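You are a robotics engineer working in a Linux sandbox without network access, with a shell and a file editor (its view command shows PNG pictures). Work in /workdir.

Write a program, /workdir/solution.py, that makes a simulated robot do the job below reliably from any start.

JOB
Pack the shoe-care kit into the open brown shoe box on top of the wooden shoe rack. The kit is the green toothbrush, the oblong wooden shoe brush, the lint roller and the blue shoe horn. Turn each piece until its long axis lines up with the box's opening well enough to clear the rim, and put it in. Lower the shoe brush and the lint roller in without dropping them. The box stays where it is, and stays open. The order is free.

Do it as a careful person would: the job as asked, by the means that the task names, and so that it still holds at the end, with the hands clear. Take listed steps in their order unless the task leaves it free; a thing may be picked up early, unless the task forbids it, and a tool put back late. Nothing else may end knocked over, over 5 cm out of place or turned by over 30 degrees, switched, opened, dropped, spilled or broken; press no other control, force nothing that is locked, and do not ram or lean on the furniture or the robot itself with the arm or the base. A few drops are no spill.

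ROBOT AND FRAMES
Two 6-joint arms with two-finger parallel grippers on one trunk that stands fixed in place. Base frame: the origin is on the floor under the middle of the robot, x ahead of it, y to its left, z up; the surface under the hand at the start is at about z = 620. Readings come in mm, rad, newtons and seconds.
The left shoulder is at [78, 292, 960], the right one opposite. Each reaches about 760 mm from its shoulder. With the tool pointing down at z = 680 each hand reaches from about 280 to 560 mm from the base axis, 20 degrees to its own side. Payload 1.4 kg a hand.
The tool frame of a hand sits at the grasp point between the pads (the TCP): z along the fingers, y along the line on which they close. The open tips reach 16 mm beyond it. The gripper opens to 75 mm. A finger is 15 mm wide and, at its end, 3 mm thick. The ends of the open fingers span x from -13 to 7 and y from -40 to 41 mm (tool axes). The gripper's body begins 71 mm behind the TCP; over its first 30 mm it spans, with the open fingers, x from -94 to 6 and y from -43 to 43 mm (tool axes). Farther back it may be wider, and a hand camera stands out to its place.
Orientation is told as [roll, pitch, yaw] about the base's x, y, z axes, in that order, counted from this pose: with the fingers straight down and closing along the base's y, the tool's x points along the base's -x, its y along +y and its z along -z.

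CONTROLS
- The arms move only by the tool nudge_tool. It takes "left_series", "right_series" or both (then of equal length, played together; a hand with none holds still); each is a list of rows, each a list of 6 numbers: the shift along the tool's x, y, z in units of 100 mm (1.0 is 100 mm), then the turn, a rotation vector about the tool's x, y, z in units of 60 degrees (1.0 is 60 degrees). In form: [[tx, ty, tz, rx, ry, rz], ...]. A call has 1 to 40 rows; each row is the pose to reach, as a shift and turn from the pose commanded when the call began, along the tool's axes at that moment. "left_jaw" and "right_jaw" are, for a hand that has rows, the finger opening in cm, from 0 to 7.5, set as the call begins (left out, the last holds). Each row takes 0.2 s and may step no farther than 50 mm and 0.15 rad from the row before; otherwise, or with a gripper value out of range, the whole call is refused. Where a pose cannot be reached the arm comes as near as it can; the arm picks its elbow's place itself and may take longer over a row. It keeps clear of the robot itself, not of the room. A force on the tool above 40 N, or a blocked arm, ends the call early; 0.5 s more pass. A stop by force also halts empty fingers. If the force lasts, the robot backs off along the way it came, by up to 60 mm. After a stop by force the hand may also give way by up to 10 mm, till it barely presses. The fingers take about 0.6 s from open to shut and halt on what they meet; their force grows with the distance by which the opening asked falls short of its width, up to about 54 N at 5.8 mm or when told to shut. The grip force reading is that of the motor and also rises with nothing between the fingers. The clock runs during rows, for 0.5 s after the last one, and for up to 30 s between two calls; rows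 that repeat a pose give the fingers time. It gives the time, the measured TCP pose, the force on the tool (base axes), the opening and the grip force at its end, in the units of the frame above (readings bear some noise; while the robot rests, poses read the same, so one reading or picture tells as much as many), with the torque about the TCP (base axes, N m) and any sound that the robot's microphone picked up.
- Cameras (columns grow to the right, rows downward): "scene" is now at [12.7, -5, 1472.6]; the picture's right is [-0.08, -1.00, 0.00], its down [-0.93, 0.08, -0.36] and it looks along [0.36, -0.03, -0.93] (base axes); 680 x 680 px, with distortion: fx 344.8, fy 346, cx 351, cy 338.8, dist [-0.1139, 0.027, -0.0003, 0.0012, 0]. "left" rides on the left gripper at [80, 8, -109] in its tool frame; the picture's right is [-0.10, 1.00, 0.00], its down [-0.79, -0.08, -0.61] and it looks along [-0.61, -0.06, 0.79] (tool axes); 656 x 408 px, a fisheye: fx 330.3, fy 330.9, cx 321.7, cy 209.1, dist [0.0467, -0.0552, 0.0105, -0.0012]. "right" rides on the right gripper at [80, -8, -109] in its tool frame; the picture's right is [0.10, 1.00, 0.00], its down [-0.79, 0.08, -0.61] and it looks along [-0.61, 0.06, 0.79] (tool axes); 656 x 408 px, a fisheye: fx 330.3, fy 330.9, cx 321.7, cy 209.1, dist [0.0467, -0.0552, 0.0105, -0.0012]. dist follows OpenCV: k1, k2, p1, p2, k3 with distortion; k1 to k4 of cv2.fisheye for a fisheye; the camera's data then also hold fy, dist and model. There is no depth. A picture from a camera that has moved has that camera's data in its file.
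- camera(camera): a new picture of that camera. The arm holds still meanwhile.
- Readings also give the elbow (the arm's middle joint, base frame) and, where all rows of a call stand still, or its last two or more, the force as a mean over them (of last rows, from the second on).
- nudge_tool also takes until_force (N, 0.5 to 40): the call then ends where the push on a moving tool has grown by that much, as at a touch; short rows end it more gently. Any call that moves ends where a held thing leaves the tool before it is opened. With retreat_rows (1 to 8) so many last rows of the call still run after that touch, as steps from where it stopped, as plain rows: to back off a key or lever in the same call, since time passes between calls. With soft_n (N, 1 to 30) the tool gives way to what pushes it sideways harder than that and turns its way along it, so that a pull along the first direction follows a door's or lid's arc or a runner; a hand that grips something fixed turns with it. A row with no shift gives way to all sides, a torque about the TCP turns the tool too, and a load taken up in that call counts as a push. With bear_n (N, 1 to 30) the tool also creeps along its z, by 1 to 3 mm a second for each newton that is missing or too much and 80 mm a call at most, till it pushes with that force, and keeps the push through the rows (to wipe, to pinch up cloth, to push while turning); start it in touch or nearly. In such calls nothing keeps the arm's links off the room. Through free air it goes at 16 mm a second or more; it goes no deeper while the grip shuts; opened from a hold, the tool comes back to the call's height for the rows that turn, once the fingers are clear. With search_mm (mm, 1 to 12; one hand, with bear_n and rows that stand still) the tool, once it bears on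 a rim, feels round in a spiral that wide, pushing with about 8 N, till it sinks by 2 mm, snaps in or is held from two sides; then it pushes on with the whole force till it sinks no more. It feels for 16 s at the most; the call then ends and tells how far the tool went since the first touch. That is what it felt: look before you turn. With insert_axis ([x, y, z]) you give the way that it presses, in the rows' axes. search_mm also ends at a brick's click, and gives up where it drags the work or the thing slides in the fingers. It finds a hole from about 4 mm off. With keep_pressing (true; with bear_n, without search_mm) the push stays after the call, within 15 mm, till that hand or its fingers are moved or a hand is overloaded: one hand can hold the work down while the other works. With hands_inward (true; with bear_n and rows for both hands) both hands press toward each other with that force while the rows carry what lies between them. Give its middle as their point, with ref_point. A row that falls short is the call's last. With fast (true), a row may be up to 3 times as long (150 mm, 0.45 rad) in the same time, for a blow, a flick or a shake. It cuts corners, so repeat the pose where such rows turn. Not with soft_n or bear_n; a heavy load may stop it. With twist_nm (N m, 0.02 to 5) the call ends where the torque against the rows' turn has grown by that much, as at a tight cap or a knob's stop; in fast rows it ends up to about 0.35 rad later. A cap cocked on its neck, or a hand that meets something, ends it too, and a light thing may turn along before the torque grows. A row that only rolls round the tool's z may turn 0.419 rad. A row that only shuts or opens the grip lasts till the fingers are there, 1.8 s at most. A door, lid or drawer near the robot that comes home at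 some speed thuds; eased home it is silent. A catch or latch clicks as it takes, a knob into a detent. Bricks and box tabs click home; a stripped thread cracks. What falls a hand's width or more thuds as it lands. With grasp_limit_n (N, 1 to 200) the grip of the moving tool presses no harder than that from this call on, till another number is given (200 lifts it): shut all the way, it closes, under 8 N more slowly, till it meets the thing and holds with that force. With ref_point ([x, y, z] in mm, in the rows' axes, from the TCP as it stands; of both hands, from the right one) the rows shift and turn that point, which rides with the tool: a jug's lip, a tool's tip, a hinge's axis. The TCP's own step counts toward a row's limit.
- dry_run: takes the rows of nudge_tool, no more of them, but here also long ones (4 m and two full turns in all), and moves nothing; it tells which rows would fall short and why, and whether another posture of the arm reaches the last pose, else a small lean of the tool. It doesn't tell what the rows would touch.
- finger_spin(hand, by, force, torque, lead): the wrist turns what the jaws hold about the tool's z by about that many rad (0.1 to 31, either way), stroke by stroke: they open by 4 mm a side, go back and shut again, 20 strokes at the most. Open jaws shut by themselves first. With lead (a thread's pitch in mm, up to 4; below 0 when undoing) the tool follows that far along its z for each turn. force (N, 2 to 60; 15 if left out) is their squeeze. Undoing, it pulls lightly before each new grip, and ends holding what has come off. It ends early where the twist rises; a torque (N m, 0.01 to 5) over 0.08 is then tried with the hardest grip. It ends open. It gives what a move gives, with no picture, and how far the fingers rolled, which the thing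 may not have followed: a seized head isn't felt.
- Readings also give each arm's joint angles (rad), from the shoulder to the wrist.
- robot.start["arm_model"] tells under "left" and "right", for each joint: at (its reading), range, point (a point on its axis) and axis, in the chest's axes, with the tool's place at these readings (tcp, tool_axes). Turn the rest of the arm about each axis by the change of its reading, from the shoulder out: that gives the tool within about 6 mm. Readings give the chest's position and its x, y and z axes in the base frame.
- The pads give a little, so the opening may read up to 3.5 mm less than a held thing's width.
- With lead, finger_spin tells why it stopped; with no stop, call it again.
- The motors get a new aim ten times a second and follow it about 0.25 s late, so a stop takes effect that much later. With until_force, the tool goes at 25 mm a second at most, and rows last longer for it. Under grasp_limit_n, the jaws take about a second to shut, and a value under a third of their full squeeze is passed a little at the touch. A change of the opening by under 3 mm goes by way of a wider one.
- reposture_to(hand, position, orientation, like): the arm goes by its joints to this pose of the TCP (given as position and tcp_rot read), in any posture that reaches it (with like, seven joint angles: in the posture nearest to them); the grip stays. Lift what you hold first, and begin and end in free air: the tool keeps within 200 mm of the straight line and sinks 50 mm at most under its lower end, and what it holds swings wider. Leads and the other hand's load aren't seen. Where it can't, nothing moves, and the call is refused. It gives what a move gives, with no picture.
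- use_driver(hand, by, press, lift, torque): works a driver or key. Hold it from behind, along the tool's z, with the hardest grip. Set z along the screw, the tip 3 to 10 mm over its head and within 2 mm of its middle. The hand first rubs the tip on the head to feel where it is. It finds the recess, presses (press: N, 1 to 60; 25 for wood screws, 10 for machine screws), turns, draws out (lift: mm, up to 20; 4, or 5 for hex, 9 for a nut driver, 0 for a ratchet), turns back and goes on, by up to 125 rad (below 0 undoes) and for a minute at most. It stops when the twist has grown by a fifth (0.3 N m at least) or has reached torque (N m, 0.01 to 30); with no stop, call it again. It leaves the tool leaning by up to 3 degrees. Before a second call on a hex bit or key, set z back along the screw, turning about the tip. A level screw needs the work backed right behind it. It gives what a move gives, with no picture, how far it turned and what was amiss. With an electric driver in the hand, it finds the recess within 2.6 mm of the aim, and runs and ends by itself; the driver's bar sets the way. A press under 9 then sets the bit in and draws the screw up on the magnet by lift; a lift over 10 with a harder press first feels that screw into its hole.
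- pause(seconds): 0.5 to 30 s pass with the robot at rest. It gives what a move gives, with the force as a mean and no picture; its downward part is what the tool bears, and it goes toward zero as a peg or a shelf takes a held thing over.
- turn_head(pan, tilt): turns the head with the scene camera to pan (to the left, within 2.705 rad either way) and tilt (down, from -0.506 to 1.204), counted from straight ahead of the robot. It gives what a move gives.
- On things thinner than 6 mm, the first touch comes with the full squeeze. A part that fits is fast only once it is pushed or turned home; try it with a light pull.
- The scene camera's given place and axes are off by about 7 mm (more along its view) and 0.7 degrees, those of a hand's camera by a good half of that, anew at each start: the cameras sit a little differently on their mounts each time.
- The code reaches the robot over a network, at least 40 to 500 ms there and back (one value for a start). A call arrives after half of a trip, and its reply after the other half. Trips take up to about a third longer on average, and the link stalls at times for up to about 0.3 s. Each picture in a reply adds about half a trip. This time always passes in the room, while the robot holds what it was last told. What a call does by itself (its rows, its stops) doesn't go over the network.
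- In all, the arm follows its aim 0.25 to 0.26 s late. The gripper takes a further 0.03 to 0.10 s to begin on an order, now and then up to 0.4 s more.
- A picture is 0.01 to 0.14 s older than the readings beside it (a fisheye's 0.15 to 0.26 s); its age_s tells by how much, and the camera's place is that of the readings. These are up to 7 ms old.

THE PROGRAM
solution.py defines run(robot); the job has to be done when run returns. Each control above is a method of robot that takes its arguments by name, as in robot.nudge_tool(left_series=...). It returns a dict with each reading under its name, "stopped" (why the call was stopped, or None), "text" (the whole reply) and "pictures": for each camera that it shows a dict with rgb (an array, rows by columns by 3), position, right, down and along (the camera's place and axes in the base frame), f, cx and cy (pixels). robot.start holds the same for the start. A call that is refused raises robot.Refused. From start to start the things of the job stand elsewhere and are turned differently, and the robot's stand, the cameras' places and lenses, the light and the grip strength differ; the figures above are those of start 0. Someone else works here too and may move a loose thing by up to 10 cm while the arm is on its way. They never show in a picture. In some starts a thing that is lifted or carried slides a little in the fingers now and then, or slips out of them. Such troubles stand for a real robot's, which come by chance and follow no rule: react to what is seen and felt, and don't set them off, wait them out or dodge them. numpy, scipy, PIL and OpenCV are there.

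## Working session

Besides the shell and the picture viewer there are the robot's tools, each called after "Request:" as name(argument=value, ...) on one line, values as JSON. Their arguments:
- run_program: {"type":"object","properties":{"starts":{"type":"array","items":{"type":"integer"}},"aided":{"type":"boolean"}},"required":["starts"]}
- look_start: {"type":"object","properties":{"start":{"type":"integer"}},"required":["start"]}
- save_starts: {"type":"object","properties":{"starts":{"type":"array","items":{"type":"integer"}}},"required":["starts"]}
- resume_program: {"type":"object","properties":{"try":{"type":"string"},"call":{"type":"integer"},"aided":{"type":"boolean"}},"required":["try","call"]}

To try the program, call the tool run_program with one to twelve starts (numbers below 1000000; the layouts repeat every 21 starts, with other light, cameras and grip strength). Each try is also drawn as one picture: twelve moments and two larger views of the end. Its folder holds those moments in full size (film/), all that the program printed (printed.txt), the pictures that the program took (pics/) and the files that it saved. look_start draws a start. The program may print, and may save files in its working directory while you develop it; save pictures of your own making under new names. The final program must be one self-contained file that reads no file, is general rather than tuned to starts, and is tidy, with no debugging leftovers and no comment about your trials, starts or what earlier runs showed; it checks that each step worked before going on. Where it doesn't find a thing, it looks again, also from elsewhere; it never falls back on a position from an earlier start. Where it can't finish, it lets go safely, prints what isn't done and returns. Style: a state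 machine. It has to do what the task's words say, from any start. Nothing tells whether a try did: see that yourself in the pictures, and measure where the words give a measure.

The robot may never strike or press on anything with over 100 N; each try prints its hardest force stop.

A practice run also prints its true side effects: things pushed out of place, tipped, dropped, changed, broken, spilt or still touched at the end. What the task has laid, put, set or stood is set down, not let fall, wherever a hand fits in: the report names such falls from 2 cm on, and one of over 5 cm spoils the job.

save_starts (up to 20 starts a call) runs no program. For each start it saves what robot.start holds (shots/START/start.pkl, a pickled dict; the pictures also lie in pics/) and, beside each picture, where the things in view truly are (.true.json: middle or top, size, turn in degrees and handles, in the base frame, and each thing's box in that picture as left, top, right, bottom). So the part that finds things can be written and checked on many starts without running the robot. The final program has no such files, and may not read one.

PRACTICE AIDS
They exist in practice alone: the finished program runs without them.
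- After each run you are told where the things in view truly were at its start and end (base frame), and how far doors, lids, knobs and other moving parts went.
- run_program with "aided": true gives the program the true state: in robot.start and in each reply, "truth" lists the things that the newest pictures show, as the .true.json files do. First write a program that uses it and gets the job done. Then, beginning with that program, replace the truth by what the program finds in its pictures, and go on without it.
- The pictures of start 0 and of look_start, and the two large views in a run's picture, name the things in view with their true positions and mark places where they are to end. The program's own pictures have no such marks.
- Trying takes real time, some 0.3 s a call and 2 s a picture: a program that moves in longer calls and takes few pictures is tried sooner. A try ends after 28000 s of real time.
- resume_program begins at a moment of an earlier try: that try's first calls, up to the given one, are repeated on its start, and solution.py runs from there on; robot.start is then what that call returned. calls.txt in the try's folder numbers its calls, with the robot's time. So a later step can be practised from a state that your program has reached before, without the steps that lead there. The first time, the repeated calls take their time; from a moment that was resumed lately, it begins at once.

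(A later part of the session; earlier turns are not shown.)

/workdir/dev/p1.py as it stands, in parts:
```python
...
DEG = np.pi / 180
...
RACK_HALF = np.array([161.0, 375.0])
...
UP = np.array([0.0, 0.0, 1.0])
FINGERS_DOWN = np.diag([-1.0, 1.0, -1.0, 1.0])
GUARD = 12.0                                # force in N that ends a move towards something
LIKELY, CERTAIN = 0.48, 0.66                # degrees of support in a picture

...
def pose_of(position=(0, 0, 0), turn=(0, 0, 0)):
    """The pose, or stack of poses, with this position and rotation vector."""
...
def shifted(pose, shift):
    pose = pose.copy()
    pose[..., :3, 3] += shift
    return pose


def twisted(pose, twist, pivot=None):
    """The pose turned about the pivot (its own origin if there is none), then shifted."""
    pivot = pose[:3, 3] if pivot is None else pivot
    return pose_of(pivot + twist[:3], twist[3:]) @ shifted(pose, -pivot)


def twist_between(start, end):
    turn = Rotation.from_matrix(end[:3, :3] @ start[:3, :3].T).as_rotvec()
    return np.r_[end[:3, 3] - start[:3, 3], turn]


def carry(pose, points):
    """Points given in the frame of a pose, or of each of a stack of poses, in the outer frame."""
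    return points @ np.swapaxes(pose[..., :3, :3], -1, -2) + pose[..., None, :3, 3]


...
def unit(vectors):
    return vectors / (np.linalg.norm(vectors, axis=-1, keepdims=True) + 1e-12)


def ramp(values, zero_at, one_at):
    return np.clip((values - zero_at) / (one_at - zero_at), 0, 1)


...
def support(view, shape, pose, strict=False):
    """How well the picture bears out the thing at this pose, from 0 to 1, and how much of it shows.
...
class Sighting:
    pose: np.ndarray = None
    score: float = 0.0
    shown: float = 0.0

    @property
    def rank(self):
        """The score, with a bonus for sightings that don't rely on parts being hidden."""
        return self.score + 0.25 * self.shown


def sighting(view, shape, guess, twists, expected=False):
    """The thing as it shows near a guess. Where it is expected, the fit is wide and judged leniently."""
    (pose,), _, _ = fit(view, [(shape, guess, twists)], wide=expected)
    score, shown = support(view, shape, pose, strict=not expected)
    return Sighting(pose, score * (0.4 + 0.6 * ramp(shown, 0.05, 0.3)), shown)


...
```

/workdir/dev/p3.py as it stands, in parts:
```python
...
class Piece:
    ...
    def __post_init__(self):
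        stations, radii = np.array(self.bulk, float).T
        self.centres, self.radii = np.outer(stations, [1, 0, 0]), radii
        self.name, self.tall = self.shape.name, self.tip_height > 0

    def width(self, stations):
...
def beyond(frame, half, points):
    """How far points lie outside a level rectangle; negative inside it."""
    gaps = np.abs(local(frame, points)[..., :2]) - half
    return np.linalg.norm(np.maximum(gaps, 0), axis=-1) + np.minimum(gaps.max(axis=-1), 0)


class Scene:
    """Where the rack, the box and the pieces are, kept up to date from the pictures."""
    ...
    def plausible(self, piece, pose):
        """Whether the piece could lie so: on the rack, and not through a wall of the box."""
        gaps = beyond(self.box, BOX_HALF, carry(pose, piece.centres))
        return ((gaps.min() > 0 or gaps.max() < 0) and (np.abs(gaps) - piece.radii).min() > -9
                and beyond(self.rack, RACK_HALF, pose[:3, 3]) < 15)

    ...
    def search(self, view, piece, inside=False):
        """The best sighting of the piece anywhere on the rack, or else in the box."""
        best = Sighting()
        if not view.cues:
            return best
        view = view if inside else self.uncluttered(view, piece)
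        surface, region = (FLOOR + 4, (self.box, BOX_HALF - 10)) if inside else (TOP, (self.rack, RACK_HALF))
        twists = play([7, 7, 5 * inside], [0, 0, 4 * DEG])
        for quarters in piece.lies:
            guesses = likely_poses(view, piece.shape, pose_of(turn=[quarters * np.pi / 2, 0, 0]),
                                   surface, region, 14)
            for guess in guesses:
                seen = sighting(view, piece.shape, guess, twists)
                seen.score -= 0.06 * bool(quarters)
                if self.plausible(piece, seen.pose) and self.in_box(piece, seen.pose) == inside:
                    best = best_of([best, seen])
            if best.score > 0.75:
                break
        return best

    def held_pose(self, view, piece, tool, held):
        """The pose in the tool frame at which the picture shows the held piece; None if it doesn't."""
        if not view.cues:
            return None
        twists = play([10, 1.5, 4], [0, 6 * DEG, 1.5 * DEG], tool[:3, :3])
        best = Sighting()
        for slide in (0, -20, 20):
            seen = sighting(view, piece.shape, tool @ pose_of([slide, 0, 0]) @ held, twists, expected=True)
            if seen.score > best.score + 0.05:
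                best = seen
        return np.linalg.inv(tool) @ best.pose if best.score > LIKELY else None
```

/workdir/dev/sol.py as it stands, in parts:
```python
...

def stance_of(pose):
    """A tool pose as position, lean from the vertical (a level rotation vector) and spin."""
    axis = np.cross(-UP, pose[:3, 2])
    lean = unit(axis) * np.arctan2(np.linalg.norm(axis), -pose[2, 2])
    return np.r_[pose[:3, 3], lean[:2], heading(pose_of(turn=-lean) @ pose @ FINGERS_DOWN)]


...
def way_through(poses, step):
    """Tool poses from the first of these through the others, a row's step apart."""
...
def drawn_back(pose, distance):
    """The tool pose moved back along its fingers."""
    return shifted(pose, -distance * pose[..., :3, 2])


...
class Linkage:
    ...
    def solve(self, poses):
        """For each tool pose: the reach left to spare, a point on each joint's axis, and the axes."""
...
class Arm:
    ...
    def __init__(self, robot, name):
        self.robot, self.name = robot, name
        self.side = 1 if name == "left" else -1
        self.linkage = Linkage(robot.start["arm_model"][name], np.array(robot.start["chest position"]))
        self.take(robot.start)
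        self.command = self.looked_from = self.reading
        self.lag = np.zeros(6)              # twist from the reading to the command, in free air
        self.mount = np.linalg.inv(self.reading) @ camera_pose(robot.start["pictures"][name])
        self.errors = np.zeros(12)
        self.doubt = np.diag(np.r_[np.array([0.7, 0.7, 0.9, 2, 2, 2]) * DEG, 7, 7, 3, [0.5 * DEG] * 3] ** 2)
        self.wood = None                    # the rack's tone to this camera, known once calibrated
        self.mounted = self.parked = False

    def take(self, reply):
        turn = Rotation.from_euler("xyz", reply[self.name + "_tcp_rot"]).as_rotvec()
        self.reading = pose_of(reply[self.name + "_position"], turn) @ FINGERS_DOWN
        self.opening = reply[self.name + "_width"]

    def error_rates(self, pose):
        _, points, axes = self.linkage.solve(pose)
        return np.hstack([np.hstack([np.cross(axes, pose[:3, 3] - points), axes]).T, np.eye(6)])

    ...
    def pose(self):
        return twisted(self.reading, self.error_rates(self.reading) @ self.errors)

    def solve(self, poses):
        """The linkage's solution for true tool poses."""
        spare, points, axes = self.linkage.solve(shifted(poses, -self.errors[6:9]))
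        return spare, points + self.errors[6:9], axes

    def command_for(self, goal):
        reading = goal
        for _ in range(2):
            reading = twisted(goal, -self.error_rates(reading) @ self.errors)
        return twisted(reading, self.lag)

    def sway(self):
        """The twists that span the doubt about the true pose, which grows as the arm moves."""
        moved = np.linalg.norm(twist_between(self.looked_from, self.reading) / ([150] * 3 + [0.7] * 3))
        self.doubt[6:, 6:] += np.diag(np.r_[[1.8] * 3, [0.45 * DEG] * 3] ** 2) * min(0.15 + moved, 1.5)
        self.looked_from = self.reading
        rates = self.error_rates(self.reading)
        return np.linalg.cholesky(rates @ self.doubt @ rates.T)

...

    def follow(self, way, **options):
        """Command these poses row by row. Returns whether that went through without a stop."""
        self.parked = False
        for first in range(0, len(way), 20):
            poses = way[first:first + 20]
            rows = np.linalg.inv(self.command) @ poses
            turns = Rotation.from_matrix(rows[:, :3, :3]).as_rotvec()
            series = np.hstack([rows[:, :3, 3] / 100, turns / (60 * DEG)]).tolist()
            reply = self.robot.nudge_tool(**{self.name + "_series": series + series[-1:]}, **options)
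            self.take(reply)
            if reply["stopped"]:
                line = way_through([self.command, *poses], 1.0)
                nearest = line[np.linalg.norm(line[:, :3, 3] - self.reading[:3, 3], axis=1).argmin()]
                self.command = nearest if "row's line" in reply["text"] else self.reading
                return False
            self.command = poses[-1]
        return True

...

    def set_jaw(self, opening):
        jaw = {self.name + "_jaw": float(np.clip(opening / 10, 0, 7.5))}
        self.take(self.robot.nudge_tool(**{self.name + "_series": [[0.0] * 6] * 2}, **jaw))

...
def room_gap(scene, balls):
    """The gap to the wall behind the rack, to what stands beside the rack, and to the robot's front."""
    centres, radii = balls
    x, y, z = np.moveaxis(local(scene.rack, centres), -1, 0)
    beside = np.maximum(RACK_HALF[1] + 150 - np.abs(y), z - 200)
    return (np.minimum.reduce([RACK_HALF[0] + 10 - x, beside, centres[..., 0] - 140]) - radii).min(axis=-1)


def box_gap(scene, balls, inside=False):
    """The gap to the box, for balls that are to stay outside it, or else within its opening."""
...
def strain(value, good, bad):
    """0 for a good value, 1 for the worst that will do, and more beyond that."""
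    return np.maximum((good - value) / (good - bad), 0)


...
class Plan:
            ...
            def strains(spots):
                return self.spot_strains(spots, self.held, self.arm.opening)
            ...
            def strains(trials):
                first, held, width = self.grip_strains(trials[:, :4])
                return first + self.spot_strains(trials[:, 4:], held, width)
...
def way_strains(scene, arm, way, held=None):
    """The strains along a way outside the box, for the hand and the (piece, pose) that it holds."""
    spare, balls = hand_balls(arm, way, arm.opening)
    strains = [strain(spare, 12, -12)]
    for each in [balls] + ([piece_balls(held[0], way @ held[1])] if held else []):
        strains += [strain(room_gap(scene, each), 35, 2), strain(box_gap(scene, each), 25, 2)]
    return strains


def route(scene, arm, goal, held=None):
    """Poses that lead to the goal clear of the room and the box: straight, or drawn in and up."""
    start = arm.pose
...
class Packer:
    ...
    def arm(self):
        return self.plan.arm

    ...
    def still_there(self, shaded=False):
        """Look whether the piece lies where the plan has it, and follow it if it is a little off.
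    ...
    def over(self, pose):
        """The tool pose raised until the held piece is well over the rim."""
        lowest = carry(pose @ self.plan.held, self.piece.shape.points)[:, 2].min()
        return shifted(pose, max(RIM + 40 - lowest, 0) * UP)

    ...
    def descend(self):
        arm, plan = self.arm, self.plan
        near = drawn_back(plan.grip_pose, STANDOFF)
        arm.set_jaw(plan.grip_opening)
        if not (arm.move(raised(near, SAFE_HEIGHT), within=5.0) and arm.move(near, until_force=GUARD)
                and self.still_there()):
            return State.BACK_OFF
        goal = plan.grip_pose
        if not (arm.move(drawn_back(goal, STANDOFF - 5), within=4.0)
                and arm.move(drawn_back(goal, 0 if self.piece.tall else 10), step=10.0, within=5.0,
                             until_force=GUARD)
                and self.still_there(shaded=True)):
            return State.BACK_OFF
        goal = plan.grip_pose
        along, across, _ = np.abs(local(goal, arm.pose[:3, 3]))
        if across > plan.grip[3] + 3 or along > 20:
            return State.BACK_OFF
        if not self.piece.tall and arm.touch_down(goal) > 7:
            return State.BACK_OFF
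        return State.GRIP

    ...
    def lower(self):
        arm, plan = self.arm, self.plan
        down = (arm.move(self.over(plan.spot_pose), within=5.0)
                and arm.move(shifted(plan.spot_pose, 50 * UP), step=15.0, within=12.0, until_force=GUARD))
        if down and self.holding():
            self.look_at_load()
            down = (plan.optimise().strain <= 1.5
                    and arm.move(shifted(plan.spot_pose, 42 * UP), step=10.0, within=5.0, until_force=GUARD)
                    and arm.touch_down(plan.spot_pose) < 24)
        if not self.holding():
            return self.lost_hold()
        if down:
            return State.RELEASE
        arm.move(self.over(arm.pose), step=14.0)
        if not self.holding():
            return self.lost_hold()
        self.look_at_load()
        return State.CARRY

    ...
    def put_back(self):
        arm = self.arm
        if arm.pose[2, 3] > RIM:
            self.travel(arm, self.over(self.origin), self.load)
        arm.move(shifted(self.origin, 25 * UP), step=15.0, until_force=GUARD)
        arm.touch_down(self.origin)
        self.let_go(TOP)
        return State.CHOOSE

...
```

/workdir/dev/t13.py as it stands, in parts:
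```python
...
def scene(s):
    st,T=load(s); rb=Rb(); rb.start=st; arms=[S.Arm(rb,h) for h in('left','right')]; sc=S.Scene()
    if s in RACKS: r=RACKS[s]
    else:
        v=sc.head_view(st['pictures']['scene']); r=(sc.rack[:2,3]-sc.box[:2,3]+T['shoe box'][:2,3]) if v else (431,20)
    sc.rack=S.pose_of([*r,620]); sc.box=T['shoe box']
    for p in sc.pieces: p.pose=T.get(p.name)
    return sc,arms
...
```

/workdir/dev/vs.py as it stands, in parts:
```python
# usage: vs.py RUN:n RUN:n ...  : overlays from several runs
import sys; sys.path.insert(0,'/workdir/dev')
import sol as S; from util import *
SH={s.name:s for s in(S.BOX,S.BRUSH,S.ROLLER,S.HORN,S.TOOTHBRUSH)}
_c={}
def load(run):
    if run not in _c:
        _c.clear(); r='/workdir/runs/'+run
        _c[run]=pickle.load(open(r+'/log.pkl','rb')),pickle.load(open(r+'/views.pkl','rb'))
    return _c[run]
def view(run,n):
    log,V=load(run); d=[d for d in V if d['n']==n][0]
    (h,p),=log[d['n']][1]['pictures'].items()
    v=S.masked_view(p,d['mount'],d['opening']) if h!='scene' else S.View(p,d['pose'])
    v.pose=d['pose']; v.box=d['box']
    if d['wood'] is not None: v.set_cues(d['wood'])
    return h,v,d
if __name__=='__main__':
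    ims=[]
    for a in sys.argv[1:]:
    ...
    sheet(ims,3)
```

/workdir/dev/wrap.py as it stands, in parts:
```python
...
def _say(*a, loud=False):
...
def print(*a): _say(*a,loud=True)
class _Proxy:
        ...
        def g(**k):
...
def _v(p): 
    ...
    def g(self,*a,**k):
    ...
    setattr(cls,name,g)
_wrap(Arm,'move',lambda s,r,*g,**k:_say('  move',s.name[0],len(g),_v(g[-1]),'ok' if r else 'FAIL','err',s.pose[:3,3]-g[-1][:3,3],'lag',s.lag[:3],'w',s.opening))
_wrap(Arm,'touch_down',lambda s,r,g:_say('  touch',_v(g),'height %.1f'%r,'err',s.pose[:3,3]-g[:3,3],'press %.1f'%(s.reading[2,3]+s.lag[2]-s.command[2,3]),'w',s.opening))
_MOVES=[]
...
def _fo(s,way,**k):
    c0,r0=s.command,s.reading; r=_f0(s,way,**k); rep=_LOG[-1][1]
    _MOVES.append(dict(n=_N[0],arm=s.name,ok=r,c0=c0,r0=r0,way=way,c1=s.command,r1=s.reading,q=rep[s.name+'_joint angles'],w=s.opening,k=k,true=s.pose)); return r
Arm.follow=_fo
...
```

View /tmp/a.png

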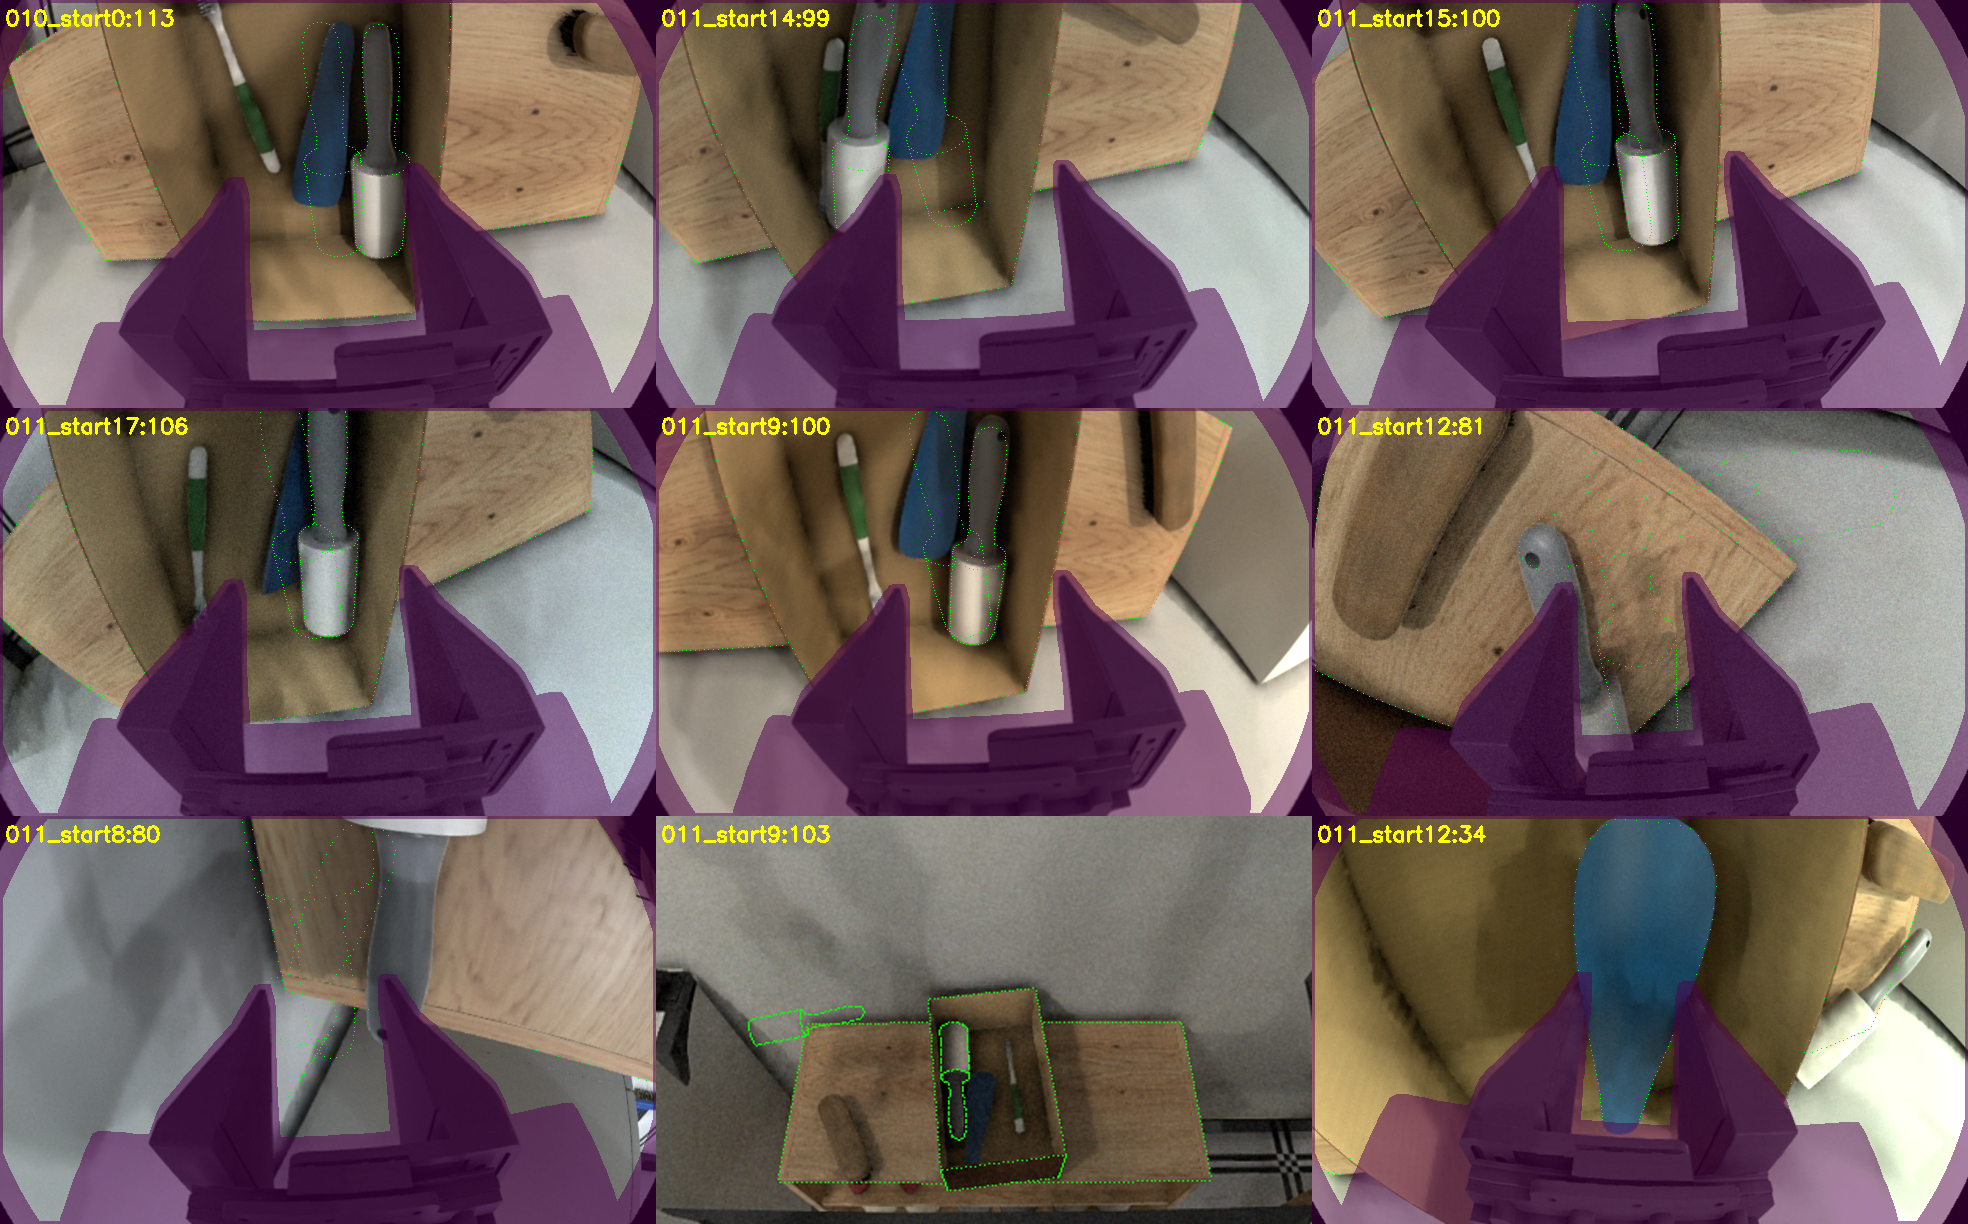

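```bash
cd /workdir/dev; cp -r /workdir/dev /tmp/dev_v1 2>/dev/null; python - <<'E'
def sub(f,a,b):
    s=open(f).read(); assert s.count(a)==1,(f,a,s.count(a)); open(f,'w').write(s.replace(a,b))
def between(f,a,b,new):
    s=open(f).read(); i=s.index(a); j=s.index(b,i); open(f,'w').write(s[:i]+new+s[j:])
sub('p1.py','''GUARD = 12.0                                # force in N that ends a move towards something
''','')
sub('p2.py','''def stance_of(pose):''','''FRICTION = np.array([0.17, 0.65, 0.4, 0.32, 0.32, 0.28]) * DEG     # a joint trails its command so far
TOUCH = 7.0                                 # a hand that is held back so far touches something


def stance_of(pose):''')
sub('p2.py','''        self.lag = np.zeros(6)              # twist from the reading to the command, in free air
''','''        self.trail = np.zeros(6)            # of each joint behind its command, by friction
        self.sag = np.zeros(6)              # the rest of the twist from the reading to the command
''')
between('p2.py','    def error_rates(self, pose):','    @property\n    def pose','''    def joint_rates(self, pose):
        _, points, axes = self.linkage.solve(pose)
        return np.hstack([np.cross(axes, pose[:3, 3] - points), axes]).T

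    def error_rates(self, pose):
        return np.hstack([self.joint_rates(pose), np.eye(6)])

''')
between('p2.py','    def command_for(self, goal):','    def sway(self)','''    def reading_for(self, goal):
        reading = goal
        for _ in range(2):
            reading = twisted(goal, -self.error_rates(reading) @ self.errors)
        return reading

''')
between('p2.py','    def follow(self, way, **options):','    def set_jaw(self','''    def follow(self, way):
        """Command these poses row by row. Returns whether that went through without a stop."""
        self.parked = False
        for first in range(0, len(way), 30):
            poses = way[first:first + 30]
            rows = np.linalg.inv(self.command) @ poses
            turns = Rotation.from_matrix(rows[:, :3, :3]).as_rotvec()
            series = np.hstack([rows[:, :3, 3] / 100, turns / (60 * DEG)]).tolist()
            try:
                reply = self.robot.nudge_tool(**{self.name + "_series": series + series[-1:]})
            except self.robot.Refused:
                return False
            self.take(reply)
            if reply["stopped"]:
                self.command, self.trail, self.sag = self.reading, np.zeros(6), np.zeros(6)
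                return False
            self.command = poses[-1]
        return True

    def steer(self, goals, step):
        """Follow a way through these true poses, leading each joint by as much as it will trail."""
        last, commands = self.reading, [self.command]
        for goal in way_through([self.pose, *goals], 8.0):
            reading = self.reading_for(goal)
            rates = self.joint_rates(reading)
            turns = np.linalg.pinv(rates) @ twist_between(last, reading)
            self.trail = np.clip(self.trail + 3 * turns, -FRICTION, FRICTION)
            commands.append(twisted(reading, rates @ self.trail + self.sag))
            last = reading
        return self.follow(way_through(commands, step))

    def miss(self, goal):
        return np.linalg.norm(self.pose[:3, 3] - goal[:3, 3])

    def move(self, *goals, step=30.0, within=12.0):
        """Go through the goals in free air, and tell whether the last one was reached."""
        for _ in range(3):
            if not self.steer(goals, step) or self.miss(goals[-1]) > 30:
                return False
            self.sag = twist_between(self.reading, self.command) - self.joint_rates(self.reading) @ self.trail
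            if self.miss(goals[-1]) < within:
                return True
            goals = goals[-1:]
        return self.miss(goals[-1]) < within + 5

    def feel_to(self, goal, stage=20.0):
        """Go straight to the goal in short stages, and tell whether nothing held the hand back."""
        ahead = unit(goal[:3, 3] - self.pose[:3, 3])
        for mark in way_through([self.pose, goal], stage):
            before = self.pose[:3, 3]
            if not self.steer([mark], 12.0):
                return False
            behind, progress = (mark[:3, 3] - self.pose[:3, 3]) @ ahead, (self.pose[:3, 3] - before) @ ahead
            if behind > 2 * TOUCH or (behind > TOUCH and progress < 0.5 * stage):
                return False
        return True

    def touch_down(self, goal):
        """Sink towards the goal and beyond till the hand touches. Returns its height over the goal."""
        self.feel_to(shifted(goal, -20 * UP), 5.0)
        return self.pose[2, 3] - goal[2, 3]

    def ease_off(self):
        """Stop pressing on what the hand touches."""
        self.trail = np.zeros(6)
        self.follow(way_through([self.command, twisted(self.reading, self.sag)], 10.0))

''')
# scene
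sub('p3.py','''        self.name, self.tall = self.shape.name, self.tip_height > 0
''','''        self.middle = np.average(self.centres, axis=0, weights=radii ** 2)[None]
        self.name, self.tall = self.shape.name, self.tip_height > 0
''')
sub('p3.py','''and beyond(self.rack, RACK_HALF, pose[:3, 3]) < 15)''','''and beyond(self.rack, RACK_HALF, carry(pose, piece.middle))[0] < 6)''')
between('p3.py','        best = Sighting()\n        for slide in (0, -20, 20):','        return np.linalg.inv(tool) @ best.pose','''        best = Sighting()
        for slide, droop in [(0, 0), (-20, 0), (20, 0), (0, -0.3), (0, 0.3), (-40, 0), (40, 0)]:
            guess = tool @ pose_of([slide, 0, 0], [0, droop, 0]) @ held
            seen = sighting(view, piece.shape, guess, twists, expected=True)
            if seen.score > best.score + 0.05:
                best = seen
''')
sub('p4.py','''        strains += [strain(room_gap(scene, each), 35, 2), strain(box_gap(scene, each), 25, 2)]
    return strains
''','''        strains += [strain(room_gap(scene, each), 35, 2), strain(box_gap(scene, each), 25, 2)]
    if held:
        middle = carry(way @ held[1], held[0].middle)[:, 0]
        strains.append(0.7 * ramp(beyond(scene.rack, RACK_HALF, middle), -60, 10))
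    return strains
''')
sub('p4.py','''    """The strains along a way outside the box, for the hand and the (piece, pose) that it holds."""''','''    """The strains along a way outside the box. A held (piece, pose) should also stay over the rack."""''')
sub('p5.py','''arm.move(near, until_force=GUARD)
                and self.still_there()):''','''arm.feel_to(near) and self.still_there()):''')
sub('p5.py','''                and arm.move(drawn_back(goal, 0 if self.piece.tall else 10), step=10.0, within=5.0,
                             until_force=GUARD)
                and self.still_there(shaded=True)):''','''                and arm.feel_to(drawn_back(goal, 0 if self.piece.tall else 10), 12.0)
                and self.still_there(shaded=True)):''')
sub('p5.py','''        down = (arm.move(self.over(plan.spot_pose), within=5.0)
                and arm.move(shifted(plan.spot_pose, 50 * UP), step=15.0, within=12.0, until_force=GUARD))''','''        down = arm.move(self.over(plan.spot_pose), within=5.0) and arm.feel_to(shifted(plan.spot_pose, 50 * UP))''')
sub('p5.py','''                    and arm.move(shifted(plan.spot_pose, 42 * UP), step=10.0, within=5.0, until_force=GUARD)
                    and arm.touch_down(plan.spot_pose) < 24)''','''                    and arm.move(shifted(plan.spot_pose, 42 * UP), step=10.0, within=5.0)
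                    and arm.feel_to(shifted(plan.spot_pose, 22 * UP), 11.0)
                    and arm.touch_down(plan.spot_pose) < 24)''')
sub('p5.py','''        arm.move(shifted(self.origin, 25 * UP), step=15.0, until_force=GUARD)
        arm.touch_down(self.origin)
''','''        if arm.feel_to(shifted(self.origin, 15 * UP)):
            arm.touch_down(self.origin)
''')
sub('wrap.py',"'lag',s.lag[:3],'w',s.opening))","'sag',s.sag[:3],'w',s.opening))\n_wrap(Arm,'feel_to',lambda s,r,g,*a:_say('  feel',_v(g),'ok' if r else 'TOUCH','err',s.pose[:3,3]-g[:3,3],'w',s.opening))")
sub('wrap.py',"(s.reading[2,3]+s.lag[2]-s.command[2,3])","(s.reading[2,3]+s.sag[2]+(s.joint_rates(s.reading)@s.trail)[2]-s.command[2,3])")
sub('wrap.py',"k=k,true=s.pose))","k=k,true=s.pose,trail=s.trail,sag=s.sag))")
E
./build.sh; grep -n "GUARD\|\.lag\|command_for" sol.py
cat > t24.py <<'E'
# inside search: present vs absent, strict or not
from vs import *
import os
res={}
for run in sorted(os.listdir('../runs')):
    if not run.startswith(('010','011')): continue
    log,V=load(run); tr=open('../runs/'+run+'/trace.txt').read().split('\n')
    ns=[int(tr[i+3].split()[0][1:]) for i,l in enumerate(tr) if 'CONFIRM' in l]
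    for n in ns[1:]+[V[-1]['n']]:
        try: h,v,d=view(run,n)
        except IndexError: continue
        sc=S.Scene(); sc.rack,sc.box=d['rack'],d['box']
        T=d.get('truth') or [x for x in V if 'truth' in x][-1]['truth']
        for t in log[n][1].get('truth',[]): T[t['name']]=t
        off=d['box'][:2,3]-T['shoe box']['centre'][:2]
        for p in sc.pieces[2:]:
            c=np.array(T[p.name]['centre']); ins=S.beyond(sc.box,S.BOX_HALF,c)<0
            seen=sc.search(v,p,True)
            if seen.pose is None: continue
            e=np.linalg.norm(seen.pose[:2,3]-off-c[:2]); len_=S.support(v,p.shape,seen.pose)[0]
            res.setdefault((p.name,'scene' if h=='scene' else 'hand','in' if ins else 'absent'),[]).append('%.2f/%.2f%s'%(seen.score,len_,'!%d'%e if ins and e>22 else ''))
for k in sorted(res): print(k,sorted(res[k]))
E
timeout 560 python t24.py
```

```text
1662 ../solution.py
('lint roller', 'hand', 'absent') ['0.05/0.05', '0.06/0.06', '0.07/0.07', '0.08/0.08', '0.11/0.11', '0.13/0.13', '0.13/0.14', '0.15/0.15', '0.15/0.15', '0.17/0.17', '0.18/0.18', '0.18/0.18', '0.18/0.18', '0.19/0.19', '0.20/0.21', '0.21/0.21', '0.21/0.21', '0.22/0.22']
('lint roller', 'hand', 'in') ['0.20/0.20!132', '0.22/0.22!121', '0.25/0.28', '0.28/0.28!34', '0.30/0.57', '0.31/0.64', '0.33/0.63', '0.41/0.41', '0.43/0.43', '0.43/0.47', '0.45/0.45', '0.46/0.46', '0.46/0.54!25', '0.47/0.52', '0.48/0.48', '0.50/0.50', '0.51/0.57', '0.51/0.62', '0.51/0.65', '0.51/0.69', '0.57/0.68', '0.59/0.68', '0.64/0.70', '0.65/0.65', '0.71/0.72', '0.73/0.73', '0.73/0.73', '0.76/0.76', '0.76/0.76', '0.77/0.77', '0.77/0.77', '0.77/0.77', '0.80/0.83', '0.82/0.82', '0.82/0.82', '0.84/0.84']
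('lint roller', 'scene', 'in') ['0.50/0.63', '0.52/0.63', '0.53/0.64', '0.53/0.67', '0.63/0.64', '0.63/0.68', '0.66/0.66', '0.73/0.74', '0.74/0.74', '0.78/0.78', '0.79/0.79', '0.80/0.80', '0.82/0.82', '0.84/0.84', '0.87/0.87', '0.89/0.89', '0.90/0.90', '0.90/0.90']
('shoe brush', 'hand', 'absent') ['0.43/0.49', '0.47/0.53', '0.49/0.49', '0.49/0.49', '0.50/0.50', '0.51/0.51', '0.51/0.51', '0.52/0.52', '0.52/0.52', '0.52/0.52', '0.52/0.52', '0.53/0.53', '0.53/0.53', '0.54/0.54', '0.54/0.54', '0.55/0.55', '0.55/0.55', '0.56/0.56', '0.56/0.56', '0.56/0.56', '0.58/0.58', '0.59/0.59', '0.60/0.60', '0.61/0.61', '0.62/0.62', '0.62/0.62', '0.63/0.63', '0.63/0.63', '0.63/0.63', '0.65/0.65', '0.66/0.66', '0.67/0.67', '0.67/0.67', '0.69/0.69', '0.71/0.71', '0.72/0.72']
('shoe brush', 'hand', 'in') ['0.85/0.85', '0.85/0.85', '0.86/0.86', '0.86/0.86', '0.87/0.87', '0.87/0.87', '0.88/0.88', '0.88/0.88', '0.89/0.89', '0.89/0.89', '0.89/0.89', '0.91/0.91', '0.91/0.91', '0.91/0.91', '0.92/0.92', '0.92/0.92', '0.93/0.93', '0.93/0.93']
('shoe brush', 'scene', 'in') ['0.83/0.83', '0.90/0.90', '0.90/0.90', '0.91/0.91', '0.92/0.92', '0.92/0.92', '0.92/0.92', '0.93/0.93', '0.93/0.93', '0.93/0.93', '0.93/0.93', '0.93/0.93', '0.93/0.93', '0.93/0.93', '0.93/0.93', '0.94/0.94', '0.94/0.94', '0.94/0.94']
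```

```bash
cd /workdir; ls; ls dev runs | head -120; wc -l dev/p*.py dev/wrap.py; cat dev/build.sh
```

```text
dev
pics
runs
shots
solution.py
start0
dev:
build.sh
edge.py
explib.py
fits.pkl
geo.py
kin.py
p1.py
p2.py
p3.py
p4.py
p5.py
sol.py
t1.py
t10.py
t11.py
t12.py
t13.py
t2.py
t20.py
t21.py
t22.py
t23.py
t24.py
t3.py
t4.py
t5.py
t6.py
t7.py
t8.py
t9.py
util.py
views.pkl
vs.py
vw.py
wrap.py

runs:
003_start0
004_start0
004_start16
004_start2
004_start4
005_start2
006_start2
007_start2
008_start1
008_start10
008_start11
008_start12
008_start3
008_start5
008_start6
008_start7
008_start8
008_start9
009_start1
010_start0
010_start1
010_start2
010_start3
010_start4
010_start5
011_start10
011_start11
011_start12
011_start13
011_start14
011_start15
011_start16
011_start17
011_start6
011_start7
011_start8
011_start9
  530 dev/p1.py
  229 dev/p2.py
  195 dev/p3.py
  284 dev/p4.py
  339 dev/p5.py
   85 dev/wrap.py
 1662 total
#!/bin/sh
cd /workdir/dev; cat p1.py p2.py p3.py p4.py p5.py > sol.py
if [ "$1" = final ]; then cp sol.py ../solution.py; else cat sol.py wrap.py > ../solution.py; fi
python -c "import ast;ast.parse(open('/workdir/solution.py').read())"; wc -l ../solution.py
```

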